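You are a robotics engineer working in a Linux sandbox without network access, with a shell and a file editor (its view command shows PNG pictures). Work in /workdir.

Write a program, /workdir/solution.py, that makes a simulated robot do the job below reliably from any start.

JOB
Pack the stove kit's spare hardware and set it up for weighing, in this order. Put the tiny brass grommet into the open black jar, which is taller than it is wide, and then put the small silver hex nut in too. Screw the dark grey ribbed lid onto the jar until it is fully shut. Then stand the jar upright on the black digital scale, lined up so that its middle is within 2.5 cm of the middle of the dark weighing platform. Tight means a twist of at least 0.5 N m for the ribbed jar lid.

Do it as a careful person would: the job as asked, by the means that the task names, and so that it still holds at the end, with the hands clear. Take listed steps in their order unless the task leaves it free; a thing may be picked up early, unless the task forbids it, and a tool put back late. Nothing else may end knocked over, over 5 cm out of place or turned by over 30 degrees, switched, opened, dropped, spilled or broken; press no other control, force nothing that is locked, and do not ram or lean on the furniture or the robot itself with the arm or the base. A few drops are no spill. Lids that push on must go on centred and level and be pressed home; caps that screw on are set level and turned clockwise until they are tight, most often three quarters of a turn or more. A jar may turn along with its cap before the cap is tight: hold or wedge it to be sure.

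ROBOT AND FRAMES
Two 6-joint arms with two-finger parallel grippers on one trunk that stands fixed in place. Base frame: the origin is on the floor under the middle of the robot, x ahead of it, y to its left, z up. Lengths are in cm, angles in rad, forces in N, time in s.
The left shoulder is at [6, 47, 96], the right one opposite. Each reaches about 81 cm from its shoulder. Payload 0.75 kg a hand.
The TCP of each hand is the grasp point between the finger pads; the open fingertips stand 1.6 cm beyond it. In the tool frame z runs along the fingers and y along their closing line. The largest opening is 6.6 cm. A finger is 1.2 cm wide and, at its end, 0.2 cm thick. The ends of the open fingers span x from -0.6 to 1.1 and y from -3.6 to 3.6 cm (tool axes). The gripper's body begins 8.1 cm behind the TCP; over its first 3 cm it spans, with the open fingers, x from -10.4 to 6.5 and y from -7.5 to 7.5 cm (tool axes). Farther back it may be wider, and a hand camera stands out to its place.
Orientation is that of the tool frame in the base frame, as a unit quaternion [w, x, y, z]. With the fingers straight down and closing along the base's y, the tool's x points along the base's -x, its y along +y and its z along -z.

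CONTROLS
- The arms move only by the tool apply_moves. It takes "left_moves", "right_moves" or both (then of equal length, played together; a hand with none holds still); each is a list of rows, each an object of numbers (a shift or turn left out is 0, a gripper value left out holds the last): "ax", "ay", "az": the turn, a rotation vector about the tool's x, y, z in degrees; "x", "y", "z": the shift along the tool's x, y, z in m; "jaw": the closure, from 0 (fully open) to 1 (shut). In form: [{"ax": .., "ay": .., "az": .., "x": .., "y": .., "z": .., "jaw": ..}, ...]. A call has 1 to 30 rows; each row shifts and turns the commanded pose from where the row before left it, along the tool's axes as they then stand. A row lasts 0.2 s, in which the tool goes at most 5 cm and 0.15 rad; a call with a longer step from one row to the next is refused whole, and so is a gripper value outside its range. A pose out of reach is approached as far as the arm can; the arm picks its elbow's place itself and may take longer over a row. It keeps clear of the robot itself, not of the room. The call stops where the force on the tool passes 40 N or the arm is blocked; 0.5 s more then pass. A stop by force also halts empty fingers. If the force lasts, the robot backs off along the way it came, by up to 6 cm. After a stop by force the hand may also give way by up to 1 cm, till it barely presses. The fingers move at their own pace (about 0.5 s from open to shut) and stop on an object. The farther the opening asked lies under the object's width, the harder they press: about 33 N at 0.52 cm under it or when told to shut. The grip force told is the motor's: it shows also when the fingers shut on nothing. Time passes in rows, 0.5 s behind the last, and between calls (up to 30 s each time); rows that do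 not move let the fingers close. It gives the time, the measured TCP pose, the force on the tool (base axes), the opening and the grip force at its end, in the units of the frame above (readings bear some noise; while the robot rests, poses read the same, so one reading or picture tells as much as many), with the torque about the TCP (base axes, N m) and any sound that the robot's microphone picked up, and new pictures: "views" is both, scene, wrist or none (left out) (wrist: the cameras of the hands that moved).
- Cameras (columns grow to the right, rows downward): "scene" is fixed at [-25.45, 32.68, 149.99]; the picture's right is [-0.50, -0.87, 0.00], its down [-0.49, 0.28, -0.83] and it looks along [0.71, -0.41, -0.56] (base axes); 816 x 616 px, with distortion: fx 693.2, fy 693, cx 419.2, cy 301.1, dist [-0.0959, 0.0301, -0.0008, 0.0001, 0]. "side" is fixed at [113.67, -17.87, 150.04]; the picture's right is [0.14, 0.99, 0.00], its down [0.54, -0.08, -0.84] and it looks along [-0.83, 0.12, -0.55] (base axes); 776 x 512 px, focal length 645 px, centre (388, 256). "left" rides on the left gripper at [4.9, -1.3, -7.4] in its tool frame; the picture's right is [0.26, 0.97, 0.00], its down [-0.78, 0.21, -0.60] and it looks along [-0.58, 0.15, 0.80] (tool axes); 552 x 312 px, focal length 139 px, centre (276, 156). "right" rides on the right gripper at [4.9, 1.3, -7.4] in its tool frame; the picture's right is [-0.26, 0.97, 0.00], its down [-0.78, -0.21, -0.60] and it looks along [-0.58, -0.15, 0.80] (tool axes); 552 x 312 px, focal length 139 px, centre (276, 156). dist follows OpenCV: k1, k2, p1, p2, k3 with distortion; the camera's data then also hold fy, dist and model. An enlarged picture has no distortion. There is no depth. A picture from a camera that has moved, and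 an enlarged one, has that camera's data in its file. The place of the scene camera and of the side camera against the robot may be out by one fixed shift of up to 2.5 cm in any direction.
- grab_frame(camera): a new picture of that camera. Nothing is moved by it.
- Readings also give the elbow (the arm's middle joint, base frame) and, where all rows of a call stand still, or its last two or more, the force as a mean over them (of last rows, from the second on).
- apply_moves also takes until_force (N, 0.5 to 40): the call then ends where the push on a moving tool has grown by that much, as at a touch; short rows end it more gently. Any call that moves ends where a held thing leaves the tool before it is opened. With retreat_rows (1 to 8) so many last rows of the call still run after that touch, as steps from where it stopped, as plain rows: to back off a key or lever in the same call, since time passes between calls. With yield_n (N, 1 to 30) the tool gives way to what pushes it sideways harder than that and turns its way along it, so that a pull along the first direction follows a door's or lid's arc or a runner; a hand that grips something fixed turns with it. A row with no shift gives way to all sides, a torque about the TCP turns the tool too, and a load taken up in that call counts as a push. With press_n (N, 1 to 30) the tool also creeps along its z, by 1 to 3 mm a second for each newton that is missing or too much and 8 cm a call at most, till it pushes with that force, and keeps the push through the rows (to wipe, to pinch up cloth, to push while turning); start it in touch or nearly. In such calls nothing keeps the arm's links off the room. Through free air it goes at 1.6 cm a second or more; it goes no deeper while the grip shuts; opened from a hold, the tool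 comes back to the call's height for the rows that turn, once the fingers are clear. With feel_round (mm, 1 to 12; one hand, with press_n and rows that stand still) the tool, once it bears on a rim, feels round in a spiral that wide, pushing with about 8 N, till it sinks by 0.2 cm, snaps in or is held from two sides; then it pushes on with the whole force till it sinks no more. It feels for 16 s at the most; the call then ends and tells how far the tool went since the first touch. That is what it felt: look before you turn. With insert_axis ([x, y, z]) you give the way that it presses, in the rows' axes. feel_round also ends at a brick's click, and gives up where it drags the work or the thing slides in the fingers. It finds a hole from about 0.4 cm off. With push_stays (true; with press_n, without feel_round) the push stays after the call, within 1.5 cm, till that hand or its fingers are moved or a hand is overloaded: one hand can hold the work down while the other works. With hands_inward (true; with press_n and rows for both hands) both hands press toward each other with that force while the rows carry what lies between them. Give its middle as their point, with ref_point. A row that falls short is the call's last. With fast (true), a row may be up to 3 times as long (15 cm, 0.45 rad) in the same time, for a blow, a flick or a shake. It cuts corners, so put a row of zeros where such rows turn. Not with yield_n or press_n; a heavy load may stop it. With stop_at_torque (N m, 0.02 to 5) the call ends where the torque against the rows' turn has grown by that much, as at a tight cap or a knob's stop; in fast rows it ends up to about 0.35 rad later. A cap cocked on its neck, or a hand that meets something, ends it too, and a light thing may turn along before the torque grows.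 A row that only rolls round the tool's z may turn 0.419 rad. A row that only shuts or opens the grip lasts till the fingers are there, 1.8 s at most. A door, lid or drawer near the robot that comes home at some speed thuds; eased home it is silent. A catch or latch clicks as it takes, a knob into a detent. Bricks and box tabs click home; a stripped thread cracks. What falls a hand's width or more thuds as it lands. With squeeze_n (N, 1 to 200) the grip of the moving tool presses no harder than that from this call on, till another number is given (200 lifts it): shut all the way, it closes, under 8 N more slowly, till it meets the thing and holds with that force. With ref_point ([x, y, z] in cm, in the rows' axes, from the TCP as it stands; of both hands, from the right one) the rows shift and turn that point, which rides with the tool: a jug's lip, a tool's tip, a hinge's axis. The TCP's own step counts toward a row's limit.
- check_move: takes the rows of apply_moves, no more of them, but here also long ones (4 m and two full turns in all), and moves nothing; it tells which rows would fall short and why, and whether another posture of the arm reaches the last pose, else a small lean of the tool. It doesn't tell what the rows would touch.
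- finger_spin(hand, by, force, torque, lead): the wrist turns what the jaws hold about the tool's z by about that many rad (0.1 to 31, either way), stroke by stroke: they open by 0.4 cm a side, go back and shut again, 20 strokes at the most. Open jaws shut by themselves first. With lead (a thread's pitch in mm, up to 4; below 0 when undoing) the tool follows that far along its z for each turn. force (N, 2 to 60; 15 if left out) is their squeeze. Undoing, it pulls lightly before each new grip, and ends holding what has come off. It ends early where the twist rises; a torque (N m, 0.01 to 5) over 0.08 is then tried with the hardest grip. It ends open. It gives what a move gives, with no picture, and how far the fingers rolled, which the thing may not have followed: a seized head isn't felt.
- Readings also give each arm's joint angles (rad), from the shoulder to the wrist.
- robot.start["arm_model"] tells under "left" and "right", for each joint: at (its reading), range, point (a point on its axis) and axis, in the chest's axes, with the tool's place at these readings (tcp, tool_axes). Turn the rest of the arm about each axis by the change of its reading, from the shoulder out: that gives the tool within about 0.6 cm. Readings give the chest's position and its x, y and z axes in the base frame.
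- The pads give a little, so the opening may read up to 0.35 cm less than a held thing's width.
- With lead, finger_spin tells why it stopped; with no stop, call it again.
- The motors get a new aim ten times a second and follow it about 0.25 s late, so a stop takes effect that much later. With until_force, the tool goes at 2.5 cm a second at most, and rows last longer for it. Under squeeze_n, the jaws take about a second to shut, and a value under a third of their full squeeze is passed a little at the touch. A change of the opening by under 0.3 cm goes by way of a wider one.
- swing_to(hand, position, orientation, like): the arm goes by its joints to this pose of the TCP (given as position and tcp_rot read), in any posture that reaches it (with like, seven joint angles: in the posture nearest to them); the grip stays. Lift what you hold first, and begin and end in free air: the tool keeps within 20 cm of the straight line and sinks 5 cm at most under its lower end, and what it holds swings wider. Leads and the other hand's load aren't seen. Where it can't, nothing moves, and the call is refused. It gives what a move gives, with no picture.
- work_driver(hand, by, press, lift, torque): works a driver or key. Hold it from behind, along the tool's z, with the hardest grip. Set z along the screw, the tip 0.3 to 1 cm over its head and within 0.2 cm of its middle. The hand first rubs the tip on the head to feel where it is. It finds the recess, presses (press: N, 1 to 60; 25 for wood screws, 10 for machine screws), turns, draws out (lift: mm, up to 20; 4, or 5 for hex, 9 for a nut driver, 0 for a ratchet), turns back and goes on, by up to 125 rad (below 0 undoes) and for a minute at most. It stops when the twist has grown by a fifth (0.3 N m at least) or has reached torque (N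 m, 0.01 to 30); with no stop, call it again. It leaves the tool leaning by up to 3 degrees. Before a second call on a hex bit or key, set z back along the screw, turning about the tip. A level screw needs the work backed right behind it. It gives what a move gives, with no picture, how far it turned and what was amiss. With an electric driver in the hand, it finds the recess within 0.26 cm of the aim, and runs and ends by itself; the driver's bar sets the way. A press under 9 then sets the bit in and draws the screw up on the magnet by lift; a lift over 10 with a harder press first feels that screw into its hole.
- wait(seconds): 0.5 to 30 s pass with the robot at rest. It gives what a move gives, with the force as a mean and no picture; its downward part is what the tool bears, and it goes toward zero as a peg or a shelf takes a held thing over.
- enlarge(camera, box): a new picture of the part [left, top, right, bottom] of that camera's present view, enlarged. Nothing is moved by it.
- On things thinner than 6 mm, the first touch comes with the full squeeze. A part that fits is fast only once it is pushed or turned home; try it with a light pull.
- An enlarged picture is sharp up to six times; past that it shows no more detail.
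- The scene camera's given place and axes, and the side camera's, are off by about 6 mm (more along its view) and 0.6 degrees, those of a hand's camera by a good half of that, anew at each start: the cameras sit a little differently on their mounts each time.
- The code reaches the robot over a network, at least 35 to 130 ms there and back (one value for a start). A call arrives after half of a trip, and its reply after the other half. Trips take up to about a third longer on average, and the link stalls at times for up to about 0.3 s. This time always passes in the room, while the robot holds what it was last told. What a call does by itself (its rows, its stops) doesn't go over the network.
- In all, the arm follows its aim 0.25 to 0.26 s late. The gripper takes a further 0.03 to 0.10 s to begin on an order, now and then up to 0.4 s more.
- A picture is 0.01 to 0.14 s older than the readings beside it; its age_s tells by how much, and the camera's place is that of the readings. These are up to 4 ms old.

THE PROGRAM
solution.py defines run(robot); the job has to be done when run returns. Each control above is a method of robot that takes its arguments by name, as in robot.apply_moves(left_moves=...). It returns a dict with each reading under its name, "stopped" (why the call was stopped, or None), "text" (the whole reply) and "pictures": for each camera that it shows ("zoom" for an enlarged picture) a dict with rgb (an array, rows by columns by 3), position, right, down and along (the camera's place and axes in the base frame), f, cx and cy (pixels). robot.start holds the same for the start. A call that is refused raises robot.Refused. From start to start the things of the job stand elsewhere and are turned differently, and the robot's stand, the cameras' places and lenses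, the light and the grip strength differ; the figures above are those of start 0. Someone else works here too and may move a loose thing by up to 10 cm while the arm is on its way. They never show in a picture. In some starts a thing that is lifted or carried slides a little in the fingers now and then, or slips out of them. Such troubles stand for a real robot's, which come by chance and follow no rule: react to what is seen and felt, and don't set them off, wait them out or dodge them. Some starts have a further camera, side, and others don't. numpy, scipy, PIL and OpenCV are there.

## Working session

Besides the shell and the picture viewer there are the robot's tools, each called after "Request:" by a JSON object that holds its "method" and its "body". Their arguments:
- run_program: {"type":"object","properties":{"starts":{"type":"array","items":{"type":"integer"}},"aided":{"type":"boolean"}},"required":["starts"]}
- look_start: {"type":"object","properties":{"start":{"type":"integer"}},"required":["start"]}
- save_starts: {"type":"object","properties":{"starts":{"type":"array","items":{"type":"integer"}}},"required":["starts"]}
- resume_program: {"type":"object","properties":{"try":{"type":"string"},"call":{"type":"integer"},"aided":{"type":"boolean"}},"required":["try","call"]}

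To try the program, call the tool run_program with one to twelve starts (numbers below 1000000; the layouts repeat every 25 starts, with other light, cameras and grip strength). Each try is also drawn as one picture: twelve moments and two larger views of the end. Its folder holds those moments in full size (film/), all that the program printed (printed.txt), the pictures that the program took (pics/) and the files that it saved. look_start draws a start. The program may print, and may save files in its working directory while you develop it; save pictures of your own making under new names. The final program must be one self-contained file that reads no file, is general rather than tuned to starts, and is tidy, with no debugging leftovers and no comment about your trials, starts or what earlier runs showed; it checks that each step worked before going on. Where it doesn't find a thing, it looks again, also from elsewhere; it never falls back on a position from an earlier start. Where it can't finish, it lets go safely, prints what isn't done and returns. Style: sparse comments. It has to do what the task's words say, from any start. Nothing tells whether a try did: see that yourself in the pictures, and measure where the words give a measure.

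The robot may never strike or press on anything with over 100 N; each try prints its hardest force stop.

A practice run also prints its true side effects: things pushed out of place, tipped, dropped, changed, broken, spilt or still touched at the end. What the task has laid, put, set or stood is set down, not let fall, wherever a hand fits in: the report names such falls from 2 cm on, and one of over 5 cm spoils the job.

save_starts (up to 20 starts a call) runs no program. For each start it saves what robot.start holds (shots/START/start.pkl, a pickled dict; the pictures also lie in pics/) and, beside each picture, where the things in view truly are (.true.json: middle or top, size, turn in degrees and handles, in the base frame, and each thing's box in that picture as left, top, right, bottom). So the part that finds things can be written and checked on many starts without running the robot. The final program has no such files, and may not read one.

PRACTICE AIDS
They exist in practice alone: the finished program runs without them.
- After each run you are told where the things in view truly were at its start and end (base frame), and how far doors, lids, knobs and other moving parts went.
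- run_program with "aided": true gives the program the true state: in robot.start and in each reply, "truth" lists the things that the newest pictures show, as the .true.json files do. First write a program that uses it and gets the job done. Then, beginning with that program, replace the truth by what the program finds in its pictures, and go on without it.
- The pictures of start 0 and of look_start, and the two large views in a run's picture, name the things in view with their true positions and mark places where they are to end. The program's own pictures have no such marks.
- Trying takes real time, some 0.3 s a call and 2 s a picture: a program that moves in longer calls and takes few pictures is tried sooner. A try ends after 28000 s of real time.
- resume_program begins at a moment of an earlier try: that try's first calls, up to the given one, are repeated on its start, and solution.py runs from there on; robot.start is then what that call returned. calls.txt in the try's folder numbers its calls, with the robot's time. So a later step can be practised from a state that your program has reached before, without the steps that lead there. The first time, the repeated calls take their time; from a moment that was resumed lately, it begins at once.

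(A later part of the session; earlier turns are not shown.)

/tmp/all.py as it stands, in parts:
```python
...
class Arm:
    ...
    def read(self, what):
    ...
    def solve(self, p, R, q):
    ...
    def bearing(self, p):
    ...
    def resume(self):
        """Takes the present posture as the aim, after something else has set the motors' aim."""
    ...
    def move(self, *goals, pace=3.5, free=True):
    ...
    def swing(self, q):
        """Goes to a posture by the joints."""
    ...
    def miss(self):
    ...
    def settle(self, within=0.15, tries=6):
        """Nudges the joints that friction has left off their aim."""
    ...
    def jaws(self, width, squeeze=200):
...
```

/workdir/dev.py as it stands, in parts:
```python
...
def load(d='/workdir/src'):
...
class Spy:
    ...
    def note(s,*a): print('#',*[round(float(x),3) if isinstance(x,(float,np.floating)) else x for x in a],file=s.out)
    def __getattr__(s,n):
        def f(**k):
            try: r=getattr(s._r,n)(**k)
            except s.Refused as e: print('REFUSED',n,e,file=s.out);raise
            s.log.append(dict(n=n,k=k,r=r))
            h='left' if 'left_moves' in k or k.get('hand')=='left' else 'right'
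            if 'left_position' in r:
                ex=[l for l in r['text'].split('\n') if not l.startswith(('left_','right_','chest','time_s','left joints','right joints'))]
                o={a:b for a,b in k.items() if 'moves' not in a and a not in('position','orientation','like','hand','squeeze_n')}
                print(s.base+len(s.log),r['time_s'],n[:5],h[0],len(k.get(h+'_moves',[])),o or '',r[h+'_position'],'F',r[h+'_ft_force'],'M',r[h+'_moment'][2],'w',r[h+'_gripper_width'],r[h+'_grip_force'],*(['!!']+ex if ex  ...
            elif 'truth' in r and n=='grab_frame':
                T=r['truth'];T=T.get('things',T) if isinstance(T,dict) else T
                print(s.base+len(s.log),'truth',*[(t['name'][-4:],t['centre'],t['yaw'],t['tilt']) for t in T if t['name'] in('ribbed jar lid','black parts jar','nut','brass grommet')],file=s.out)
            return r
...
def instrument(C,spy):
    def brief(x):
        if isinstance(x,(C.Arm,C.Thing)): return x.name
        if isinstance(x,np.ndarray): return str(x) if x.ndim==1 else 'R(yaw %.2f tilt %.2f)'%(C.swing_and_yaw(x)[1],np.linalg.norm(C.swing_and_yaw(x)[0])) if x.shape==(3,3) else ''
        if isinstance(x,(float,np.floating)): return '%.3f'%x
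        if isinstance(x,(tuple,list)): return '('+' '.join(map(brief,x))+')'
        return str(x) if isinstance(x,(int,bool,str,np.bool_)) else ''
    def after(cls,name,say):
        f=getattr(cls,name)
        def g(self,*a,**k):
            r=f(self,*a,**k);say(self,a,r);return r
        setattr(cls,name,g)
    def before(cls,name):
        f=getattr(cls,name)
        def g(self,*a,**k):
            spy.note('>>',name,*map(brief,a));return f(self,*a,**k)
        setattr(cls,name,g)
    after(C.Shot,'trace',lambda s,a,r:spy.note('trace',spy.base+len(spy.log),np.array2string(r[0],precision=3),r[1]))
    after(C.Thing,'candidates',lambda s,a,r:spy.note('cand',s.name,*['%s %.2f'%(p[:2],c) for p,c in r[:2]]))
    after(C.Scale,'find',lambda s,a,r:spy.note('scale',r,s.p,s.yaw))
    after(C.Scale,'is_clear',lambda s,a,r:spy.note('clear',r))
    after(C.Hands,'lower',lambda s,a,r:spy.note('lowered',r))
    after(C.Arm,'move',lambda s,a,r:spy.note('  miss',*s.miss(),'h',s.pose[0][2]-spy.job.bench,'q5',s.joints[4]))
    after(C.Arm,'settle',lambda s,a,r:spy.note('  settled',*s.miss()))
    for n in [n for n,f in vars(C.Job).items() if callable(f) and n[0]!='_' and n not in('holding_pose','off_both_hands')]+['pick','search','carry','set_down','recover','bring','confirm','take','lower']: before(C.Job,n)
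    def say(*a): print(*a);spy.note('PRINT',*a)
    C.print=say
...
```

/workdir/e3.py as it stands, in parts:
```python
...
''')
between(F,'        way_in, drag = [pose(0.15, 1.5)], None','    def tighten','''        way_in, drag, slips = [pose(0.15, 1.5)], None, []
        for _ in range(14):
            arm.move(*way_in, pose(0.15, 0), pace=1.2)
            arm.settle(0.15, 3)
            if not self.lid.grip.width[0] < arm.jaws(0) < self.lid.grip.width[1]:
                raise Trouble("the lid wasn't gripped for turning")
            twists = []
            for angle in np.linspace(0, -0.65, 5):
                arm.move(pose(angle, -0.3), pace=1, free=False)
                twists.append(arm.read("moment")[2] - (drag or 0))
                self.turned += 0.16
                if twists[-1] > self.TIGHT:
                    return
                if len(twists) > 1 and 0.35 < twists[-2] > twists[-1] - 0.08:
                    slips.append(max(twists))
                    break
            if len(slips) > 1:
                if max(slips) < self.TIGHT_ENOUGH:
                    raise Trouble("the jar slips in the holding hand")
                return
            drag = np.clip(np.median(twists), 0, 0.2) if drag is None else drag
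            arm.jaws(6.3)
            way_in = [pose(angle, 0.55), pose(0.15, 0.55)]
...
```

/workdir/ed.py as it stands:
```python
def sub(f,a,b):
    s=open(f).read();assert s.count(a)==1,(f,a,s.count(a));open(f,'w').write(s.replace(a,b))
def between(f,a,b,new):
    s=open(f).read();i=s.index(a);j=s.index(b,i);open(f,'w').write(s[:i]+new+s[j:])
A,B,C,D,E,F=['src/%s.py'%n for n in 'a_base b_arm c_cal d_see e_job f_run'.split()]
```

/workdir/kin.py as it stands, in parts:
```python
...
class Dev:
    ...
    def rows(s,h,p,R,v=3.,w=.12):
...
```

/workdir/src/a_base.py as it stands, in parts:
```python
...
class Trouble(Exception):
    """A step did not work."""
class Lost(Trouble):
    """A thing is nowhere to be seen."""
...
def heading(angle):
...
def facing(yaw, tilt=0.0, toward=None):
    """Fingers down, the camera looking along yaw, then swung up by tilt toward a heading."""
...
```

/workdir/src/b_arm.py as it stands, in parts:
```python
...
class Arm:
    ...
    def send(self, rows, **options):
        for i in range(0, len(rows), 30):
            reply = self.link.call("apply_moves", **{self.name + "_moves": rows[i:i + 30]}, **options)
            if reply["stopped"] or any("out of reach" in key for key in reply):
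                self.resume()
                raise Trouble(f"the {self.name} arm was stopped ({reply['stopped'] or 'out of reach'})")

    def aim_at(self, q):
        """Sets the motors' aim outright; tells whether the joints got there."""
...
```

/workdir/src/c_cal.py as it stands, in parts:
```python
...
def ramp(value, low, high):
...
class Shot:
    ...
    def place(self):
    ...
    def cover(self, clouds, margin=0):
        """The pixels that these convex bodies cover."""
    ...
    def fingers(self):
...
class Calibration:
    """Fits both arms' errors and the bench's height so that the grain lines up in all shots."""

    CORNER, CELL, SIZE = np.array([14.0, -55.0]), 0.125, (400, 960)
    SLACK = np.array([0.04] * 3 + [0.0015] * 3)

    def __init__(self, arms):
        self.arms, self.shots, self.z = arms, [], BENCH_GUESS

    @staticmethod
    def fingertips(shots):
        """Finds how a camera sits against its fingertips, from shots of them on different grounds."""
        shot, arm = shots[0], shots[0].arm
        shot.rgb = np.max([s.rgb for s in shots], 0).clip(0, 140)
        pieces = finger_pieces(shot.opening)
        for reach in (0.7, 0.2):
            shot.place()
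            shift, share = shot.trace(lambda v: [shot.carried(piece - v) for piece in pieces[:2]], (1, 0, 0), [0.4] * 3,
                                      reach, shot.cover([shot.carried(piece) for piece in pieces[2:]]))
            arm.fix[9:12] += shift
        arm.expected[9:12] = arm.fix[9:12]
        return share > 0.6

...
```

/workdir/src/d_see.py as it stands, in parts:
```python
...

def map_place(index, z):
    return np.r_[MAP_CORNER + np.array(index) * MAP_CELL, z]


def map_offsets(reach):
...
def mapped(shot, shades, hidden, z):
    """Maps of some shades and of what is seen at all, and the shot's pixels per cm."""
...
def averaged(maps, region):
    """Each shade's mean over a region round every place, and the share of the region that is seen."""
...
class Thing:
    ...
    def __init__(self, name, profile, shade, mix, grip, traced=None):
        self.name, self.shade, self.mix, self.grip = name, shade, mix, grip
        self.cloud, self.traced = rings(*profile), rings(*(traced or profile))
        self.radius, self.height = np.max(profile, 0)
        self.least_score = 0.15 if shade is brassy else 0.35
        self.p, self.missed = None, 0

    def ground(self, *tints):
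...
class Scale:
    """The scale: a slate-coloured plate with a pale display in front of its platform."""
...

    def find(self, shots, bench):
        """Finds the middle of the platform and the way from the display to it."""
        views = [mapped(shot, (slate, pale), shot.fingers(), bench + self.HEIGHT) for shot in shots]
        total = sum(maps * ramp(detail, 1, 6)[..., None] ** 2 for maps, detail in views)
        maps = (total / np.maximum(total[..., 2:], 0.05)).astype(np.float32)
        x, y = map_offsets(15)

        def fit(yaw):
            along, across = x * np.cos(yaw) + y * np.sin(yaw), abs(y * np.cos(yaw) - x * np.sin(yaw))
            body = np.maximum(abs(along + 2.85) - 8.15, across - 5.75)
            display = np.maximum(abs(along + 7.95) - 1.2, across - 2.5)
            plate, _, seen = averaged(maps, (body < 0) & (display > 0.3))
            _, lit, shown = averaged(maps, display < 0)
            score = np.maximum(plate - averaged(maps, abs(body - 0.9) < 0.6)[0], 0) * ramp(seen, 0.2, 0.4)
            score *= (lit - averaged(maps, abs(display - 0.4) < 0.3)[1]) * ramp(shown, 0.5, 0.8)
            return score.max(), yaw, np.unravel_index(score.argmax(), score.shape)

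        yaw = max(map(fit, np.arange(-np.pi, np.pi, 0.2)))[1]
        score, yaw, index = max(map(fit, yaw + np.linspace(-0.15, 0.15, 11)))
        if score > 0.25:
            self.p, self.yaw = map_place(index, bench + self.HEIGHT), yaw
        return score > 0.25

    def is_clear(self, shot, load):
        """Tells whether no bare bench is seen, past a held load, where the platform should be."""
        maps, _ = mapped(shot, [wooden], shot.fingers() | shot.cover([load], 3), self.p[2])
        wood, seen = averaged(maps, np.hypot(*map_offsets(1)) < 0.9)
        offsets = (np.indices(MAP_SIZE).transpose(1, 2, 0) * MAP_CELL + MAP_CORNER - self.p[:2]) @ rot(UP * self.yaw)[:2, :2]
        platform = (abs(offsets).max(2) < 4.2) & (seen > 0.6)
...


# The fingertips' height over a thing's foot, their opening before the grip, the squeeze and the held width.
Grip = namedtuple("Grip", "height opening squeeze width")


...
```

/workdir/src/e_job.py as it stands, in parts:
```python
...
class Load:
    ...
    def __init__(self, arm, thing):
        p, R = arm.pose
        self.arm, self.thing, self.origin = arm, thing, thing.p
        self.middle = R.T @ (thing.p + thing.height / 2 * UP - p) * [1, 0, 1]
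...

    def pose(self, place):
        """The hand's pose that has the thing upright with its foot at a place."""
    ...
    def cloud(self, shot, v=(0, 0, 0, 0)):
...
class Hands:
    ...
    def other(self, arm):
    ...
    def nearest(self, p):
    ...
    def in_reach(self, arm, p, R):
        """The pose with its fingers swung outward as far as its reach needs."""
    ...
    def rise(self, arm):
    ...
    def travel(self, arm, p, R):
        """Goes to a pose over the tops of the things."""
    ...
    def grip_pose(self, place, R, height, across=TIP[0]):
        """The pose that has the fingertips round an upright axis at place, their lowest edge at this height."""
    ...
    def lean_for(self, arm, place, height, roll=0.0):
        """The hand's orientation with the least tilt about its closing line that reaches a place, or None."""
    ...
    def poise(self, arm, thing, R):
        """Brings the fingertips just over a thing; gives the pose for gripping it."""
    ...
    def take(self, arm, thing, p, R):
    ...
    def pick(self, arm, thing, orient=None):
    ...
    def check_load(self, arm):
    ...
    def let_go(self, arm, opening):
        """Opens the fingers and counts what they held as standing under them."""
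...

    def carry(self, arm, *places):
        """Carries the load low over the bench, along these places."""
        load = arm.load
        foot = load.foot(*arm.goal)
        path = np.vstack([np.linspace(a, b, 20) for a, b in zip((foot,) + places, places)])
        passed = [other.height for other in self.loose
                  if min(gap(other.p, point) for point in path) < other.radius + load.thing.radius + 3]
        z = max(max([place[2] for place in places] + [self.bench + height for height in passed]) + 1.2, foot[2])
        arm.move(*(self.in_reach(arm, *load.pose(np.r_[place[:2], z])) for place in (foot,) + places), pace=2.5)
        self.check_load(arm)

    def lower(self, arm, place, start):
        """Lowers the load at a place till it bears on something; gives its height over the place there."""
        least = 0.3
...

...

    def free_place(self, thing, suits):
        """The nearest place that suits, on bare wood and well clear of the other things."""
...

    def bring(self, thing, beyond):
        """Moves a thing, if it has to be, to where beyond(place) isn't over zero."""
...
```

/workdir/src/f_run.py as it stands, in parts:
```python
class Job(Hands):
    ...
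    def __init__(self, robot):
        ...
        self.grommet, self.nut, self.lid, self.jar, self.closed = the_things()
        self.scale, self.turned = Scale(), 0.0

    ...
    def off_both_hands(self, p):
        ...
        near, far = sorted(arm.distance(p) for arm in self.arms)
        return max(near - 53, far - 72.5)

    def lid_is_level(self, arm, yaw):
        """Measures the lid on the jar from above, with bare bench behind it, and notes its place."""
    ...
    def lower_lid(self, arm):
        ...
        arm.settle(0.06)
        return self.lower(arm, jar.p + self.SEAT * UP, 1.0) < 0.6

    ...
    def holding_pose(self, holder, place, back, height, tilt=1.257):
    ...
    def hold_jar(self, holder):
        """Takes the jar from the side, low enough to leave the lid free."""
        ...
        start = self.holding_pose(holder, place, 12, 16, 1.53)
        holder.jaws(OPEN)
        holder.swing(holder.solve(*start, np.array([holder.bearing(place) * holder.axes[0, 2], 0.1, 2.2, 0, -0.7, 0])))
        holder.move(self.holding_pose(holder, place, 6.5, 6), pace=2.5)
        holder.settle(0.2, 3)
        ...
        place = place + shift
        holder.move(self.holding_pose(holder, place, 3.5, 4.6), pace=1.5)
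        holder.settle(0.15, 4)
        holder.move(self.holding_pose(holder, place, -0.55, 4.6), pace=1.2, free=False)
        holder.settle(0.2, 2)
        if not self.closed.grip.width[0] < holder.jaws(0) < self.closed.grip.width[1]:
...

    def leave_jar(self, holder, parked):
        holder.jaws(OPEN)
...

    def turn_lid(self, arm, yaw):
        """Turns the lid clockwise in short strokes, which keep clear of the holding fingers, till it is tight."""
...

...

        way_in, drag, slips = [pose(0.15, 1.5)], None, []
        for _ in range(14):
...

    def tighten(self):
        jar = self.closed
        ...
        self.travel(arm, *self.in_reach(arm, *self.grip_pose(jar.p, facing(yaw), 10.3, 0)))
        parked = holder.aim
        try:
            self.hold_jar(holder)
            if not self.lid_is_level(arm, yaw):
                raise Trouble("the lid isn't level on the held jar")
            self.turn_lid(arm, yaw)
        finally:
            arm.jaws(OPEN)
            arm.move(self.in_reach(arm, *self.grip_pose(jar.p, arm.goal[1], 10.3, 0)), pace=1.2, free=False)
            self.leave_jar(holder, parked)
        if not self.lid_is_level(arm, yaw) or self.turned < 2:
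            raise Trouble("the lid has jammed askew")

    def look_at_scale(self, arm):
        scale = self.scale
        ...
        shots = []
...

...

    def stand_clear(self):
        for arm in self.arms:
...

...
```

```bash
cd /workdir && cat > e4.py <<'EOF'
from ed import *
sub(B,'''                self.resume()
                raise Trouble(f"the {self.name} arm was stopped ({reply['stopped'] or 'out of reach'})")
''','''                self.resume()
                if reply["stopped"] or "jaw" not in rows[0]:
                    raise Trouble(f"a move of the {self.name} arm ended early ({reply['stopped'] or 'out of reach'})")
''')
sub(D,'''def map_place(index, z):''','''def pitch_black(light, red, yellow):
    return ramp(light, -1.0, -1.4)


def map_place(index, z):''')
sub(D,'''        self.radius, self.height = np.max(profile, 0)
''','''        self.radius, self.height = np.max(profile, 0)
        # It is carried this high over what it passes, since it may slide down in the fingers.
        self.leeway = max(1.2, 0.8 * (self.height - grip.height))
''')
between(D,'    def is_clear(self, shot, load):','\n\n# The fingertips','''    def offsets(self):
        """Each place's distance from the platform's middle, along the scale and across it."""
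        places = np.indices(MAP_SIZE).transpose(1, 2, 0) * MAP_CELL + MAP_CORNER
        return ((places - self.p[:2]) @ rot(UP * self.yaw)[:2, :2]).transpose(2, 0, 1)

    def is_clear(self, shot, load):
        """Tells whether no bare bench is seen, past a held load, where the platform should be."""
        maps, _ = mapped(shot, [wooden], shot.fingers() | shot.cover([load], 3), self.p[2])
        wood, seen = averaged(maps, np.hypot(*map_offsets(1)) < 0.9)
        platform = (abs(self.offsets()).max(0) < 4.2) & (seen > 0.6)
        return platform.sum() > 100 and wood[platform].max() < 0.6

    def place_of(self, shot, jar):
        """Where the closed jar stands upright on the scale, or None."""
        distance, hidden = np.hypot(*map_offsets(4)), shot.fingers()
        disc, ring = distance < jar.radius - 0.1, abs(distance - jar.radius - 0.5) < 0.4
        foot, top = (mapped(shot, [shade], hidden, self.p[2] + z)[0] for shade, z in ((pitch_black, 0), (grey, jar.height)))
        score = (averaged(foot, disc)[0] - averaged(foot, ring)[0] / 2) * averaged(top, disc)[0]
        score *= self.outside(*self.offsets()) < 0
        return map_place(np.unravel_index(score.argmax(), score.shape), self.p[2]) if score.max() > 0.45 else None
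''')
sub(D,'''    def find(self, shots, bench):
''','''    @staticmethod
    def outside(along, across):
        return np.maximum(abs(along + 2.85) - 8.15, abs(across) - 5.75)

    def find(self, shots, bench):
''')
sub(D,'body = np.maximum(abs(along + 2.85) - 8.15, across - 5.75)','body = self.outside(along, across)')

sub(E,'''        z = max(max([place[2] for place in places] + [self.bench + height for height in passed]) + 1.2, foot[2])
        arm.move(*(self.in_reach(arm, *load.pose(np.r_[place[:2], z])) for place in (foot,) + places), pace=2.5)
''','''        z = max(max([place[2]] + [self.bench + height for height in passed]) + load.thing.leeway, foot[2])
        arm.move(*(self.in_reach(arm, *load.pose(np.r_[end[:2], z])) for end in (foot, place)), pace=2)
''')
sub(E,'''    def carry(self, arm, *places):
        """Carries the load low over the bench, along these places."""''','''    def carry(self, arm, place):
        """Carries the load low over the bench to a place."""''')
sub(E,'''        path = np.vstack([np.linspace(a, b, 20) for a, b in zip((foot,) + places, places)])
''','''        path = np.linspace(foot, place, 30)
''')
between(E,'    def lower(self, arm, place, start):','    def free_place','''    def lower(self, arm, place, start, firm=0.3):
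        """Lowers the load at a place till it bears on something; gives its height over the place there."""
        least = 0.3
        for height in np.arange(start, -1.3, -0.3):
            arm.move(arm.load.pose(place + height * UP), pace=0.5, free=False)
            self.check_load(arm)
            lag = -arm.miss()[0][2]
            if lag > least + (0.3 if height + lag < 0.7 else firm):
                break
            least = min(least, lag)
        return height + lag

    def set_down(self, arm, place):
        """Stands the load at a place, lets go and draws the fingers up off it."""
        thing = arm.load.thing
        p, R = arm.load.pose(place)
        arm.move((p + (thing.leeway - 0.4) * UP, R), pace=1.2, free=False)
        arm.settle(0.2, 3)
        self.lower(arm, place, thing.leeway - 0.8, 0.7)
        self.let_go(arm, thing.grip.opening)
        arm.move(self.in_reach(arm, p + (thing.height - thing.grip.height + 1.5) * UP, R), pace=1.2, free=False)

''')
sub(F,'return self.lower(arm, jar.p + self.SEAT * UP, 1.0) < 0.6','return abs(self.lower(arm, jar.p + self.SEAT * UP, 1.0)) < 0.6')
sub(F,'self.scale, self.turned = Scale(), 0.0','self.scale, self.turned, self.holder = Scale(), 0.0, None')
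sub(F,'far - 72.5','far - 71.8')
sub(F,'''        holder.jaws(OPEN)
        holder.swing(holder.solve(''','''        holder.jaws(OPEN)
        self.holder = holder, holder.aim
        holder.swing(holder.solve(''')
sub(F,'''        holder.move(self.holding_pose(holder, place, 3.5, 4.6), pace=1.5)
        holder.settle(0.15, 4)
        holder.move(self.holding_pose(holder, place, -0.55, 4.6), pace=1.2, free=False)
''','''        holder.move(self.holding_pose(holder, place, 3.5, 4.55), pace=1.5)
        holder.settle(0.15, 4)
        holder.move(self.holding_pose(holder, place, -1.2, 4.55), pace=1.2, free=False)
''')
between(F,'    def leave_jar(self, holder, parked):','    def turn_lid','''    def leave_jar(self):
        """Takes the turning hand and then the holding hand off the jar."""
        holder, parked = self.holder
        self.other(holder).jaws(OPEN)
        self.rise(self.other(holder))
        holder.jaws(OPEN)
        if np.abs(holder.joints - parked).max() > 0.2:
            p, R = holder.goal
            if p[2] < self.bench + 12:
                holder.move((p - 5.5 * heading(holder.bearing(p)) + UP, R), pace=1.5, free=False)
                holder.move(self.holding_pose(holder, np.r_[p[:2], self.bench], 10, 16, 1.53), pace=2.5)
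            holder.swing(parked)
        self.holder = None

    def recover(self):
        if self.holder:
            self.leave_jar()
        super().recover()

''')
between(F,'        way_in, drag, slips =','    def tighten','''        way_in, drag = [pose(0.15, 1.5)], None
        for _ in range(14):
            arm.move(*way_in, pose(0.15, 0), pace=1.2)
            arm.settle(0.15, 3)
            if not self.lid.grip.width[0] < arm.jaws(0) < self.lid.grip.width[1]:
                raise Trouble("the lid wasn't gripped for turning")
            twists = []
            for angle in np.linspace(0, -0.65, 5):
                arm.move(pose(angle, -0.3), pace=1, free=False)
                twists.append(arm.read("moment")[2] - (drag or 0))
                self.turned += 0.16
                slipping = len(twists) > 1 and 0.35 < twists[-2] > twists[-1] - 0.05
                if twists[-1] > self.TIGHT or slipping:
                    if max(twists) < self.TIGHT_ENOUGH:
                        raise Trouble("the jar slips in the holding hand")
                    return
            drag = np.clip(np.median(twists), 0, 0.2) if drag is None else drag
            arm.jaws(6.3)
            way_in = [pose(-0.65, 0.55), pose(0.15, 0.55)]
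        raise Trouble("the lid turns without getting tight")

''')
between(F,'        parked = holder.aim\n','        if not self.lid_is_level(arm, yaw) or','''        self.hold_jar(holder)
        if not self.lid_is_level(arm, yaw):
            raise Trouble("the lid isn't level on the held jar")
        self.turn_lid(arm, yaw)
        self.leave_jar()
''')
between(F,'    def look_at_scale(self, arm):','    def stand_clear','''    def look_at_scale(self):
        """Finds the scale anew; gives the place where the jar stands on it, or None."""
        scale = self.scale
        arm = self.nearest(scale.p)
        for back, height in ((11, 15), (17, 21)):
            R = facing(arm.bearing(scale.p), 0.3)
            self.travel(arm, *self.in_reach(arm, scale.p - back * heading(arm.bearing(scale.p)) + height * UP, R))
            shot = self.shot(arm)
            if scale.find([shot], self.bench):
                return scale.place_of(shot, self.closed)
        shots = []
        for arm in self.arms:
            for view in self.VIEWS[1:4]:
                self.view(arm, *view)
                shots.append(self.shot(arm))
        if not scale.find(shots, self.bench):
            raise Lost("the scale wasn't found")
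        raise Trouble("the scale isn't where it was")

    def onto_scale(self, standing):
        """Takes the jar from the bench, or from where it is standing on the scale, to the platform's middle."""
        jar, scale = self.closed, self.scale
        arm = self.nearest(scale.p)

        def orient():
            R = self.lean_for(arm, scale.p, jar.grip.height + jar.leeway - 1)
            if R is None:
                raise Trouble("the scale is out of reach")
            return rot(UP * (arm.bearing(jar.p) - arm.bearing(scale.p))) @ R

        if standing is None:
            self.bring(jar, lambda p: arm.distance(p) - max(arm.distance(scale.p), 60))
            self.pick(arm, jar, orient)
            self.carry(arm, np.r_[(scale.p - 16 * heading(scale.yaw))[:2], self.bench])
        else:
            jar.p = standing
            self.travel(arm, *self.in_reach(arm, *self.grip_pose(jar.p, orient(), jar.height + 2)))
            self.take(arm, jar, *self.poise(arm, jar, orient()))
        self.carry(arm, scale.p)
        shot = self.shot(arm)
        if not scale.is_clear(shot, arm.load.cloud(shot)):
            raise Trouble("the platform isn't under the jar")
        self.set_down(arm, scale.p)

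    def weigh(self):
        for _ in range(4):
            standing = self.look_at_scale()
            if standing is not None and gap(standing, self.scale.p) < 1.5:
                return
            self.onto_scale(standing)
        raise Trouble("the jar doesn't stay in the platform's middle")

''')
sub('dev.py',"    after(C.Hands,'lower'","    after(C.Scale,'place_of',lambda s,a,r:spy.note('standing',r))\n    after(C.Hands,'lower'")
sub('dev.py',"('left_','right_','chest','time_s',","('left_','right_','chest','time_s','stops so far',")
sub('dev.py',"if callable(f) and n[0]!='_' and n not in('holding_pose','off_both_hands')]+['pick','search','carry','set_down','recover',","if callable(f) and n[0]!='_' and n not in('holding_pose','off_both_hands')]+['pick','search','carry','set_down',")
EOF
python3 e4.py && python3 -c "import dev;dev.load()"; sed -n '/def carry/,/def lower/p' src/e_job.py
```

```text
    def carry(self, arm, place):
        """Carries the load low over the bench to a place."""
        load = arm.load
        foot = load.foot(*arm.goal)
        path = np.linspace(foot, place, 30)
        passed = [other.height for other in self.loose
                  if min(gap(other.p, point) for point in path) < other.radius + load.thing.radius + 3]
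        z = max(max([place[2]] + [self.bench + height for height in passed]) + load.thing.leeway, foot[2])
        arm.move(*(self.in_reach(arm, *load.pose(np.r_[end[:2], z])) for end in (foot, place)), pace=2)
        self.check_load(arm)

    def lower(self, arm, place, start, firm=0.3):
```

```bash
cd /workdir && python3 - <<'EOF'
from ed import *
sub(E,'''        passed = [other.height for other in self.loose
                  if min(gap(other.p, point) for point in path) < other.radius + load.thing.radius + 3]
        z = max(max([place[2]] + [self.bench + height for height in passed]) + load.thing.leeway, foot[2])
''','''        tops = [self.bench + other.height for other in self.loose
                if min(gap(other.p, point) for point in path) < other.radius + load.thing.radius + 3]
        load.level = max(load.level, place[2], *tops)
        z = max(load.level + load.thing.leeway, foot[2])
''')
sub(E,'self.arm, self.thing, self.origin = arm, thing, thing.p','self.arm, self.thing, self.origin, self.level = arm, thing, thing.p, thing.p[2]')
EOF
python3 -c "import dev;dev.load()"
```

```text
(no output)
```

Request:
{"method": "run_program", "body": {"starts": [1,12,51,40,41,42,44,45,46,47], "aided": true}}

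```text
start 1: the program ran to its end; ended at 545 s after 323 calls; force stops 0; side effects: none; picture: runs/023_start1/film.png
truly, at the start (base frame, cm): brass grommet middle [37.1, 25.9, 86.4], turned -154.0 degrees; black parts jar middle [33.3, 11.6, 89.8], turned 14.0 degrees; nut middle [26.0, 7.6, 86.4], turned 92.0 degrees; scale platform top [62.2, 19.0, 87.8], turned -90.0 degrees; shallow black cup middle [52.8, 36.6, 87.1], turned -90.0 degrees; aluminium heat sheet middle [59.4, 43.0, 86.1], turned -90.0 degrees; aluminium pot middle [61.1, 36.3, 89.1], turned -90.0 degrees; scale power button middle [54.2, 23.3, 87.6], slid to -0.0 (shut 0.0, open 0.2); small mesh pot stand middle [63.9, 46.8, 88.0], turned -62.0 degrees; thermometer probe middle [75.6, 32.2, 98.1], turned -90.0 degrees; scale tare button middle [54.2, 14.7, 87.6], slid to -0.0 (shut 0.0, open 0.2); black digital scale middle [60.0, 19.0, 86.9], turned -90.0 degrees; clear water bottle middle [75.2, 32.9, 95.8], turned -90.0 degrees; sponge middle [54.0, -26.5, 87.6]; ribbed jar lid middle [43.0, 8.0, 86.8], turned -90.0 degrees; flat brown burner middle [71.5, 53.5, 86.7], turned -30.0 degrees
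truly, at the end (base frame, cm): brass grommet middle [63.1, 20.4, 88.6], turned -68.0 degrees; black parts jar middle [62.4, 19.0, 91.6], turned 22.0 degrees; nut middle [61.3, 19.1, 88.6], turned 62.0 degrees; scale platform top [62.2, 19.0, 87.8], turned -90.0 degrees; shallow black cup middle [52.8, 36.6, 87.1], turned -90.0 degrees; sponge middle [54.0, -26.5, 87.6]; scale power button middle [54.2, 23.3, 87.6], slid to -0.0 (shut 0.0, open 0.2); aluminium pot middle [61.1, 36.3, 89.1], turned -90.0 degrees; aluminium heat sheet middle [59.4, 43.0, 86.1], turned -90.0 degrees; teaspoon middle [50.5, -10.0, 86.7], turned -87.0 degrees; scale tare button middle [54.2, 14.7, 87.6], slid to -0.0 (shut 0.0, open 0.2); ribbed jar lid middle [62.4, 19.0, 94.9], turned 13.0 degrees; black digital scale middle [60.0, 19.0, 86.9], turned -90.0 degrees
truly, parts that move: scale power button slides from 0 (shut) to 2 (open) mm: -0 at the start, -0 to -0 on the way, -0 at the end; scale tare button slides from 0 (shut) to 2 (open) mm: -0 at the start, -0 to -0 on the way, -0 at the end; thermometer power button slides from 0 (shut) to 2 (open) mm: -0 at the start, -0 to -0 on the way, -0 at the end; thermometer unit button slides from 0 (shut) to 2 (open) mm: -0 at the start, -0 to -0 on the way, -0 at the end; kit bin lid turns from 0 (shut) to 110 (open) degrees: -0 at the start, -0 to -0 on the way, -0 at the end
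Trouble: the lid wasn't gripped for turning.
Trouble: the jar slips in the holding hand.
The job is done.

start 12: the program ran to its end; ended at 452 s after 294 calls; force stops 0; side effects: none; picture: runs/023_start12/film.png
truly, at the start (base frame, cm): brass grommet middle [36.1, 37.6, 86.4], turned -47.0 degrees; black parts jar middle [32.3, 16.9, 89.8], turned 93.0 degrees; nut middle [28.2, 11.3, 86.4], turned 171.0 degrees; scale platform top [62.2, 14.0, 87.8], turned -90.0 degrees; shallow black cup middle [52.8, 31.6, 87.1], turned -90.0 degrees; aluminium heat sheet middle [59.4, 38.0, 86.1], turned -90.0 degrees; aluminium pot middle [61.1, 31.3, 89.1], turned -90.0 degrees; scale power button middle [54.2, 18.3, 87.6], slid to -0.0 (shut 0.0, open 0.2); sponge middle [54.0, -31.5, 87.6]; small mesh pot stand middle [63.9, 41.8, 88.0], turned -62.0 degrees; scale tare button middle [54.2, 9.7, 87.6], slid to -0.0 (shut 0.0, open 0.2)
truly, at the end (base frame, cm): brass grommet middle [61.6, 15.2, 88.6], turned -85.0 degrees; black parts jar middle [62.0, 14.2, 91.6], turned 88.0 degrees; nut middle [61.8, 14.0, 89.0], turned 166.0 degrees; scale platform top [62.2, 14.0, 87.8], turned -90.0 degrees; shallow black cup middle [52.8, 31.6, 87.1], turned -90.0 degrees; sponge middle [54.0, -31.5, 87.6]; teaspoon middle [50.5, -15.0, 86.7], turned -87.0 degrees; scale power button middle [54.2, 18.3, 87.6], slid to -0.0 (shut 0.0, open 0.2); aluminium heat sheet middle [59.4, 38.0, 86.1], turned -90.0 degrees; aluminium pot middle [61.1, 31.3, 89.1], turned -90.0 degrees; small mesh pot stand middle [63.9, 41.8, 88.0], turned -62.0 degrees; ribbed jar lid middle [62.0, 14.2, 94.9], turned -1.0 degrees; scale tare button middle [54.2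, 9.7, 87.6], slid to -0.0 (shut 0.0, open 0.2)
truly, parts that move: scale power button slides from 0 (shut) to 2 (open) mm: -0 at the start, -0 to -0 on the way, -0 at the end; scale tare button slides from 0 (shut) to 2 (open) mm: -0 at the start, -0 to -0 on the way, -0 at the end; thermometer power button slides from 0 (shut) to 2 (open) mm: -0 at the start, -0 to -0 on the way, -0 at the end; thermometer unit button slides from 0 (shut) to 2 (open) mm: -0 at the start, -0 to -0 on the way, -0 at the end; kit bin lid turns from 0 (shut) to 110 (open) degrees: -0 at the start, -0 to -0 on the way, -0 at the end
Trouble: the jar slips in the holding hand.
The job is done.

start 51: the program ran to its end; ended at 398 s after 253 calls; force stops 0; side effects: none; picture: runs/023_start51/film.png
truly, at the start (base frame, cm): brass grommet middle [37.1, 25.9, 86.4], turned -154.0 degrees; black parts jar middle [33.3, 11.6, 89.8], turned 14.0 degrees; nut middle [26.0, 7.6, 86.4], turned 92.0 degrees; scale platform top [62.2, 19.0, 87.8], turned -90.0 degrees; ribbed jar lid middle [43.0, 8.0, 86.8], turned -90.0 degrees; scale power button middle [54.2, 23.3, 87.6], slid to -0.0 (shut 0.0, open 0.2); shallow black cup middle [52.8, 36.6, 87.1], turned -90.0 degrees; scale tare button middle [54.2, 14.7, 87.6], slid to -0.0 (shut 0.0, open 0.2); aluminium pot middle [61.1, 36.3, 89.1], turned -90.0 degrees; black digital scale middle [60.0, 19.0, 86.9], turned -90.0 degrees; aluminium heat sheet middle [59.4, 43.0, 86.1], turned -90.0 degrees; sponge middle [54.0, -26.5, 87.6]; small mesh pot stand middle [63.9, 46.8, 88.0], turned -62.0 degrees
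truly, at the end (base frame, cm): brass grommet middle [61.6, 18.6, 88.6], turned -157.0 degrees; black parts jar middle [61.8, 19.1, 91.6], turned 25.0 degrees; nut middle [61.8, 19.4, 89.0], turned 41.0 degrees; scale platform top [62.2, 19.0, 87.8], turned -90.0 degrees; shallow black cup middle [52.8, 36.6, 87.1], turned -90.0 degrees; sponge middle [54.0, -26.5, 87.6]; scale power button middle [54.2, 23.3, 87.6], slid to -0.0 (shut 0.0, open 0.2); aluminium heat sheet middle [59.4, 43.0, 86.1], turned -90.0 degrees; aluminium pot middle [61.1, 36.3, 89.1], turned -90.0 degrees; teaspoon middle [50.5, -10.0, 86.7], turned -87.0 degrees; scale tare button middle [54.2, 14.7, 87.6], slid to -0.0 (shut 0.0, open 0.2); ribbed jar lid middle [61.8, 19.1, 94.9], turned 18.0 degrees
truly, parts that move: scale power button slides from 0 (shut) to 2 (open) mm: -0 at the start, -0 to -0 on the way, -0 at the end; scale tare button slides from 0 (shut) to 2 (open) mm: -0 at the start, -0 to -0 on the way, -0 at the end; thermometer power button slides from 0 (shut) to 2 (open) mm: -0 at the start, -0 to -0 on the way, -0 at the end; thermometer unit button slides from 0 (shut) to 2 (open) mm: -0 at the start, -0 to -0 on the way, -0 at the end; kit bin lid turns from 0 (shut) to 110 (open) degrees: -0 at the start, -0 to -0 on the way, -0 at the end
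The job is done.

start 40: the program ran to its end; ended at 449 s after 296 calls; force stops 0; side effects: none; picture: runs/023_start40/film.png
truly, at the start (base frame, cm): brass grommet middle [27.6, -11.9, 86.4], turned -42.0 degrees; black parts jar middle [41.7, -10.6, 89.8], turned -172.0 degrees; nut middle [25.3, -16.0, 86.4], turned -51.0 degrees; scale platform top [62.2, -16.0, 87.8], turned -90.0 degrees; lighter trigger middle [51.7, 54.0, 88.1], slid to -0.0 (shut 0.0, open 0.3); ribbed jar lid middle [43.0, -27.0, 86.8], turned -90.0 degrees; green long lighter middle [51.9, 51.3, 87.0], turned -86.0 degrees; stopwatch start button middle [61.7, 54.1, 87.8], slid to -0.0 (shut 0.0, open 0.2); stopwatch reset button middle [62.2, 56.5, 87.8], slid to -0.0 (shut 0.0, open 0.2); square mesh trivet middle [59.5, 34.5, 86.1], turned -82.0 degrees; teaspoon middle [50.5, -45.0, 86.7], turned -87.0 degrees; grey stopwatch middle [63.5, 55.0, 86.8], turned -102.0 degrees; aluminium pot lid middle [64.5, 45.5, 87.0], turned -90.0 degrees; scale tare button middle [54.2, -20.3, 87.6], slid to -0.0 (shut 0.0, open 0.2); enamel mug middle [60.0, -42.0, 90.0], turned -120.0 degrees; scale power button middle [54.2, -11.7, 87.6], slid to -0.0 (shut 0.0, open 0.2)
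truly, at the end (base frame, cm): brass grommet middle [63.8, -15.2, 88.6], turned -61.0 degrees; black parts jar middle [62.4, -15.5, 91.6], turned 167.0 degrees; nut middle [61.6, -16.5, 88.6], turned -57.0 degrees; scale platform top [62.2, -16.0, 87.8], turned -90.0 degrees; teaspoon middle [50.5, -45.0, 86.7], turned -87.0 degrees; lighter trigger middle [51.7, 54.0, 88.1], slid to -0.0 (shut 0.0, open 0.3); scale tare button middle [54.2, -20.3, 87.6], slid to -0.0 (shut 0.0, open 0.2); green long lighter middle [51.9, 51.3, 87.0], turned -86.0 degrees; enamel mug middle [60.0, -42.0, 90.0], turned -120.0 degrees; square mesh trivet middle [59.5, 34.5, 86.1], turned -82.0 degrees; scale power button middle [54.2, -11.7, 87.6], slid to -0.0 (shut 0.0, open 0.2); sponge middle [54.0, -61.5, 87.6]; ribbed jar lid middle [62.4, -15.5, 94.9], turned -3.0 degrees; white bottle cap middle [64.0, -29.5, 86.7], turned -90.0 degrees
truly, parts that move: lighter trigger slides from 0 (shut) to 3 (open) mm: -0 at the start, -0 to -0 on the way, -0 at the end; stopwatch start button slides from 0 (shut) to 2 (open) mm: -0 at the start, -0 to -0 on the way, -0 at the end; stopwatch reset button slides from 0 (shut) to 2 (open) mm: -0 at the start, -0 to -0 on the way, -0 at the end; scale tare button slides from 0 (shut) to 2 (open) mm: -0 at the start, -0 to -0 on the way, -0 at the end; scale power button slides from 0 (shut) to 2 (open) mm: -0 at the start, -0 to -0 on the way, -0 at the end; thermometer power button slides from 0 (shut) to 2 (open) mm: -0 at the start, -0 to -0 on the way, -0 at the end; thermometer unit button slides from 0 (shut) to 2 (open) mm: -0 at the start, -0 to -0 on the way, -0 at the end; kit bin lid turns from 0 (shut) to 110 (open) degrees: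 -0 at the start, -0 to -0 on the way, -0 at the end
The job is done.

start 41: the program ran to its end; ended at 407 s after 253 calls; force stops 0; side effects: none; picture: runs/023_start41/film.png
truly, at the start (base frame, cm): brass grommet middle [33.1, 19.3, 86.4], turned -96.0 degrees; black parts jar middle [42.8, 13.2, 89.8], turned 89.0 degrees; nut middle [31.4, 0.8, 86.4], turned -38.0 degrees; scale platform top [62.2, 14.0, 87.8], turned -90.0 degrees; ribbed jar lid middle [43.0, 3.0, 86.8], turned -90.0 degrees; scale power button middle [54.2, 18.3, 87.6], slid to -0.0 (shut 0.0, open 0.2); teaspoon middle [50.5, -15.0, 86.7], turned -87.0 degrees; scale tare button middle [54.2, 9.7, 87.6], slid to -0.0 (shut 0.0, open 0.2); shallow black cup middle [52.8, 31.6, 87.1], turned -90.0 degrees; enamel mug middle [60.0, -12.0, 90.0], turned -120.0 degrees; black digital scale middle [60.0, 14.0, 86.9], turned -90.0 degrees; aluminium pot middle [61.1, 31.3, 89.1], turned -90.0 degrees; sponge middle [54.0, -31.5, 87.6]; aluminium heat sheet middle [59.4, 38.0, 86.1], turned -90.0 degrees; white bottle cap middle [64.0, 0.5, 86.7], turned -90.0 degrees
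truly, at the end (base frame, cm): brass grommet middle [62.9, 15.5, 88.6], turned 3.0 degrees; black parts jar middle [62.3, 14.0, 91.6], turned 102.0 degrees; nut middle [62.6, 13.9, 88.6], turned -9.0 degrees; scale platform top [62.2, 14.0, 87.8], turned -90.0 degrees; shallow black cup middle [52.8, 31.6, 87.1], turned -90.0 degrees; sponge middle [54.0, -31.5, 87.6]; teaspoon middle [50.5, -15.0, 86.7], turned -87.0 degrees; scale power button middle [54.2, 18.3, 87.6], slid to -0.0 (shut 0.0, open 0.2); aluminium heat sheet middle [59.4, 38.0, 86.1], turned -90.0 degrees; aluminium pot middle [61.1, 31.3, 89.1], turned -90.0 degrees; small mesh pot stand middle [63.9, 41.8, 88.0], turned -62.0 degrees; scale tare button middle [54.2, 9.7, 87.6], slid to -0.0 (shut 0.0, open 0.2); ribbed jar lid middle [62.3, 14.0, 94.9], turned 32.0 degrees
truly, parts that move: scale power button slides from 0 (shut) to 2 (open) mm: -0 at the start, -0 to -0 on the way, -0 at the end; scale tare button slides from 0 (shut) to 2 (open) mm: -0 at the start, -0 to -0 on the way, -0 at the end; thermometer power button slides from 0 (shut) to 2 (open) mm: -0 at the start, -0 to -0 on the way, -0 at the end; thermometer unit button slides from 0 (shut) to 2 (open) mm: -0 at the start, -0 to -0 on the way, -0 at the end; kit bin lid turns from 0 (shut) to 110 (open) degrees: -0 at the start, -0 to -0 on the way, -0 at the end
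The job is done.

start 42: the program ran to its end; ended at 450 s after 286 calls; force stops 0; side effects: none; picture: runs/023_start42/film.png
truly, at the start (base frame, cm): brass grommet middle [42.7, 29.1, 86.4], turned 143.0 degrees; black parts jar middle [35.5, 18.9, 89.8], turned -72.0 degrees; nut middle [28.8, 15.0, 86.4], turned 141.0 degrees; scale platform top [67.2, 19.0, 87.8], turned -90.0 degrees; shallow black cup middle [57.8, 36.6, 87.1], turned -90.0 degrees; scale power button middle [59.2, 23.3, 87.6], slid to -0.0 (shut 0.0, open 0.2)
truly, at the end (base frame, cm): brass grommet middle [67.0, 19.7, 88.6], turned 140.0 degrees; black parts jar middle [67.5, 19.4, 91.6], turned -58.0 degrees; nut middle [68.7, 18.7, 88.6], turned 109.0 degrees; scale platform top [67.2, 19.0, 87.8], turned -90.0 degrees; shallow black cup middle [57.8, 36.6, 87.1], turned -90.0 degrees; sponge middle [59.0, -26.5, 87.6]; scale power button middle [59.2, 23.3, 87.6], slid to -0.0 (shut 0.0, open 0.2); aluminium heat sheet middle [64.4, 43.0, 86.1], turned -90.0 degrees
truly, parts that move: scale power button slides from 0 (shut) to 2 (open) mm: -0 at the start, -0 to -0 on the way, -0 at the end; scale tare button slides from 0 (shut) to 2 (open) mm: -0 at the start, -0 to -0 on the way, -0 at the end; thermometer power button slides from 0 (shut) to 2 (open) mm: -0 at the start, -0 to -0 on the way, -0 at the end; thermometer unit button slides from 0 (shut) to 2 (open) mm: -0 at the start, -0 to -0 on the way, -0 at the end; kit bin lid turns from 0 (shut) to 110 (open) degrees: -0 at the start, -0 to -0 on the way, -0 at the end
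The job is done.

start 44: the program ran to its end; ended at 454 s after 282 calls; force stops 0; side effects: none; picture: runs/023_start44/film.png
truly, at the start (base frame, cm): brass grommet middle [31.0, 31.8, 86.4], turned 22.0 degrees; black parts jar middle [28.6, 20.5, 89.8], turned -40.0 degrees; nut middle [22.5, 11.1, 86.4], turned 154.0 degrees; scale platform top [62.2, 19.0, 87.8], turned -90.0 degrees; shallow black cup middle [52.8, 36.6, 87.1], turned -90.0 degrees; sponge middle [54.0, -26.5, 87.6]; scale power button middle [54.2, 23.3, 87.6], slid to -0.0 (shut 0.0, open 0.2); ribbed jar lid middle [43.0, 8.0, 86.8], turned -90.0 degrees
truly, at the end (base frame, cm): brass grommet middle [61.3, 20.7, 88.6], turned 49.0 degrees; black parts jar middle [61.9, 19.3, 91.6], turned -28.0 degrees; nut middle [62.7, 20.2, 89.0], turned -72.0 degrees; scale platform top [62.2, 19.0, 87.8], turned -90.0 degrees; shallow black cup middle [52.8, 36.6, 87.1], turned -90.0 degrees; sponge middle [54.0, -26.5, 87.6]; scale power button middle [54.2, 23.3, 87.6], slid to -0.0 (shut 0.0, open 0.2); aluminium pot middle [61.1, 36.3, 89.1], turned -90.0 degrees; aluminium heat sheet middle [59.4, 43.0, 86.1], turned -90.0 degrees; scale tare button middle [54.2, 14.7, 87.6], slid to -0.0 (shut 0.0, open 0.2); teaspoon middle [50.5, -10.0, 86.7], turned -87.0 degrees; ribbed jar lid middle [61.9, 19.3, 94.9], turned 19.0 degrees; black digital scale middle [60.0, 19.0, 86.9], turned -90.0 degrees
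truly, parts that move: scale power button slides from 0 (shut) to 2 (open) mm: -0 at the start, -0 to -0 on the way, -0 at the end; scale tare button slides from 0 (shut) to 2 (open) mm: -0 at the start, -0 to -0 on the way, -0 at the end; thermometer power button slides from 0 (shut) to 2 (open) mm: -0 at the start, -0 to -0 on the way, -0 at the end; thermometer unit button slides from 0 (shut) to 2 (open) mm: -0 at the start, -0 to -0 on the way, -0 at the end; kit bin lid turns from 0 (shut) to 110 (open) degrees: -0 at the start, -0 to -0 on the way, -0 at the end
Trouble: the jar slips in the holding hand.
The job is done.

start 45: the program ran to its end; ended at 417 s after 272 calls; force stops 0; side effects: none; picture: runs/023_start45/film.png
truly, at the start (base frame, cm): brass grommet middle [45.3, 26.1, 86.4], turned 170.0 degrees; black parts jar middle [44.7, 7.5, 89.8], turned -148.0 degrees; nut middle [33.7, -1.9, 86.4], turned -142.0 degrees; scale platform top [62.2, 9.0, 87.8], turned -90.0 degrees; ribbed jar lid middle [43.0, -2.0, 86.8], turned -90.0 degrees; scale power button middle [54.2, 13.3, 87.6], slid to -0.0 (shut 0.0, open 0.2); shallow black cup middle [52.8, 26.6, 87.1], turned -90.0 degrees; scale tare button middle [54.2, 4.7, 87.6], slid to -0.0 (shut 0.0, open 0.2); teaspoon middle [50.5, -20.0, 86.7], turned -87.0 degrees; aluminium pot middle [61.1, 26.3, 89.1], turned -90.0 degrees; black digital scale middle [60.0, 9.0, 86.9], turned -90.0 degrees; enamel mug middle [60.0, -17.0, 90.0], turned -120.0 degrees; aluminium heat sheet middle [59.4, 33.0, 86.1], turned -90.0 degrees; white bottle cap middle [64.0, -4.5, 86.7], turned -90.0 degrees
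truly, at the end (base frame, cm): brass grommet middle [62.0, 9.3, 88.6], turned 163.0 degrees; black parts jar middle [62.1, 9.2, 91.6], turned -137.0 degrees; nut middle [63.0, 9.1, 89.0], turned -102.0 degrees; scale platform top [62.2, 9.0, 87.8], turned -90.0 degrees; sponge middle [54.0, -36.5, 87.6]; shallow black cup middle [52.8, 26.6, 87.1], turned -90.0 degrees; teaspoon middle [50.5, -20.0, 86.7], turned -87.0 degrees; aluminium heat sheet middle [59.4, 33.0, 86.1], turned -90.0 degrees; aluminium pot middle [61.1, 26.3, 89.1], turned -90.0 degrees; scale power button middle [54.2, 13.3, 87.6], slid to -0.0 (shut 0.0, open 0.2); small mesh pot stand middle [63.9, 36.8, 88.0], turned -62.0 degrees
truly, parts that move: scale power button slides from 0 (shut) to 2 (open) mm: -0 at the start, -0 to -0 on the way, -0 at the end; scale tare button slides from 0 (shut) to 2 (open) mm: -0 at the start, -0 to -0 on the way, -0 at the end; thermometer power button slides from 0 (shut) to 2 (open) mm: -0 at the start, -0 to -0 on the way, -0 at the end; thermometer unit button slides from 0 (shut) to 2 (open) mm: -0 at the start, -0 to -0 on the way, -0 at the end; kit bin lid turns from 0 (shut) to 110 (open) degrees: -0 at the start, -0 to -0 on the way, -0 at the end
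The job is done.

start 46: the program ran to its end; ended at 402 s after 253 calls; force stops 0; side effects: none; picture: runs/023_start46/film.png
truly, at the start (base frame, cm): brass grommet middle [31.0, 27.2, 86.4], turned -149.0 degrees; black parts jar middle [43.0, 10.6, 89.8], turned 1.0 degrees; nut middle [27.6, 10.3, 86.4], turned -90.0 degrees; scale platform top [67.2, 14.0, 87.8], turned -90.0 degrees; shallow black cup middle [57.8, 31.6, 87.1], turned -90.0 degrees; scale power button middle [59.2, 18.3, 87.6], slid to -0.0 (shut 0.0, open 0.2); ribbed jar lid middle [48.0, 3.0, 86.8], turned -90.0 degrees; scale tare button middle [59.2, 9.7, 87.6], slid to -0.0 (shut 0.0, open 0.2); sponge middle [59.0, -31.5, 87.6]; aluminium pot middle [66.1, 31.3, 89.1], turned -90.0 degrees; aluminium heat sheet middle [64.4, 38.0, 86.1], turned -90.0 degrees
truly, at the end (base frame, cm): brass grommet middle [66.8, 14.3, 88.6], turned -137.0 degrees; black parts jar middle [67.1, 14.4, 91.6], turned 17.0 degrees; nut middle [66.8, 15.5, 89.0], turned 1.0 degrees; scale platform top [67.2, 14.0, 87.8], turned -90.0 degrees; shallow black cup middle [57.8, 31.6, 87.1], turned -90.0 degrees; sponge middle [59.0, -31.5, 87.6]; teaspoon middle [55.5, -15.0, 86.7], turned -87.0 degrees; scale power button middle [59.2, 18.3, 87.6], slid to -0.0 (shut 0.0, open 0.2); aluminium heat sheet middle [64.4, 38.0, 86.1], turned -90.0 degrees
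truly, parts that move: scale power button slides from 0 (shut) to 2 (open) mm: -0 at the start, -0 to -0 on the way, -0 at the end; scale tare button slides from 0 (shut) to 2 (open) mm: -0 at the start, -0 to -0 on the way, -0 at the end; thermometer unit button slides from 0 (shut) to 2 (open) mm: -0 at the start, -0 to -0 on the way, -0 at the end; thermometer power button slides from 0 (shut) to 2 (open) mm: -0 at the start, -0 to -0 on the way, -0 at the end; kit bin lid turns from 0 (shut) to 110 (open) degrees: -0 at the start, -0 to -0 on the way, -0 at the end
The job is done.

start 47: the program ran to its end; ended at 473 s after 303 calls; force stops 0; side effects: none; picture: runs/023_start47/film.png
truly, at the start (base frame, cm): brass grommet middle [43.2, 27.0, 86.4], turned 43.0 degrees; black parts jar middle [32.0, 17.9, 89.8], turned 21.0 degrees; nut middle [26.0, 13.6, 86.4], turned -9.0 degrees; scale platform top [62.2, 14.0, 87.8], turned -90.0 degrees; shallow black cup middle [52.8, 31.6, 87.1], turned -90.0 degrees; aluminium heat sheet middle [59.4, 38.0, 86.1], turned -90.0 degrees; scale power button middle [54.2, 18.3, 87.6], slid to -0.0 (shut 0.0, open 0.2); aluminium pot middle [61.1, 31.3, 89.1], turned -90.0 degrees; sponge middle [54.0, -31.5, 87.6]; small mesh pot stand middle [63.9, 41.8, 88.0], turned -62.0 degrees; scale tare button middle [54.2, 9.7, 87.6], slid to -0.0 (shut 0.0, open 0.2); ribbed jar lid middle [43.0, 3.0, 86.8], turned -90.0 degrees
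truly, at the end (base frame, cm): brass grommet middle [60.7, 14.6, 88.6], turned 26.0 degrees; black parts jar middle [62.2, 14.1, 91.6], turned 27.0 degrees; nut middle [62.7, 14.7, 89.0], turned -126.0 degrees; scale platform top [62.2, 14.0, 87.8], turned -90.0 degrees; shallow black cup middle [52.8, 31.6, 87.1], turned -90.0 degrees; sponge middle [54.0, -31.5, 87.6]; teaspoon middle [50.5, -15.0, 86.7], turned -87.0 degrees; scale power button middle [54.2, 18.3, 87.6], slid to -0.0 (shut 0.0, open 0.2); aluminium heat sheet middle [59.4, 38.0, 86.1], turned -90.0 degrees; aluminium pot middle [61.1, 31.3, 89.1], turned -90.0 degrees; small mesh pot stand middle [63.9, 41.8, 88.0], turned -62.0 degrees; scale tare button middle [54.2, 9.7, 87.6], slid to -0.0 (shut 0.0, open 0.2); ribbed jar lid middle [62.2, 14.1, 94.9], turned 16.0 degrees
truly, parts that move: scale power button slides from 0 (shut) to 2 (open) mm: -0 at the start, -0 to -0 on the way, -0 at the end; scale tare button slides from 0 (shut) to 2 (open) mm: -0 at the start, -0 to -0 on the way, -0 at the end; thermometer power button slides from 0 (shut) to 2 (open) mm: -0 at the start, -0 to -0 on the way, -0 at the end; thermometer unit button slides from 0 (shut) to 2 (open) mm: -0 at the start, -0 to -0 on the way, -0 at the end; kit bin lid turns from 0 (shut) to 110 (open) degrees: -0 at the start, -0 to -0 on the way, -0 at the end
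Trouble: the jar slips in the holding hand.
The job is done.
```

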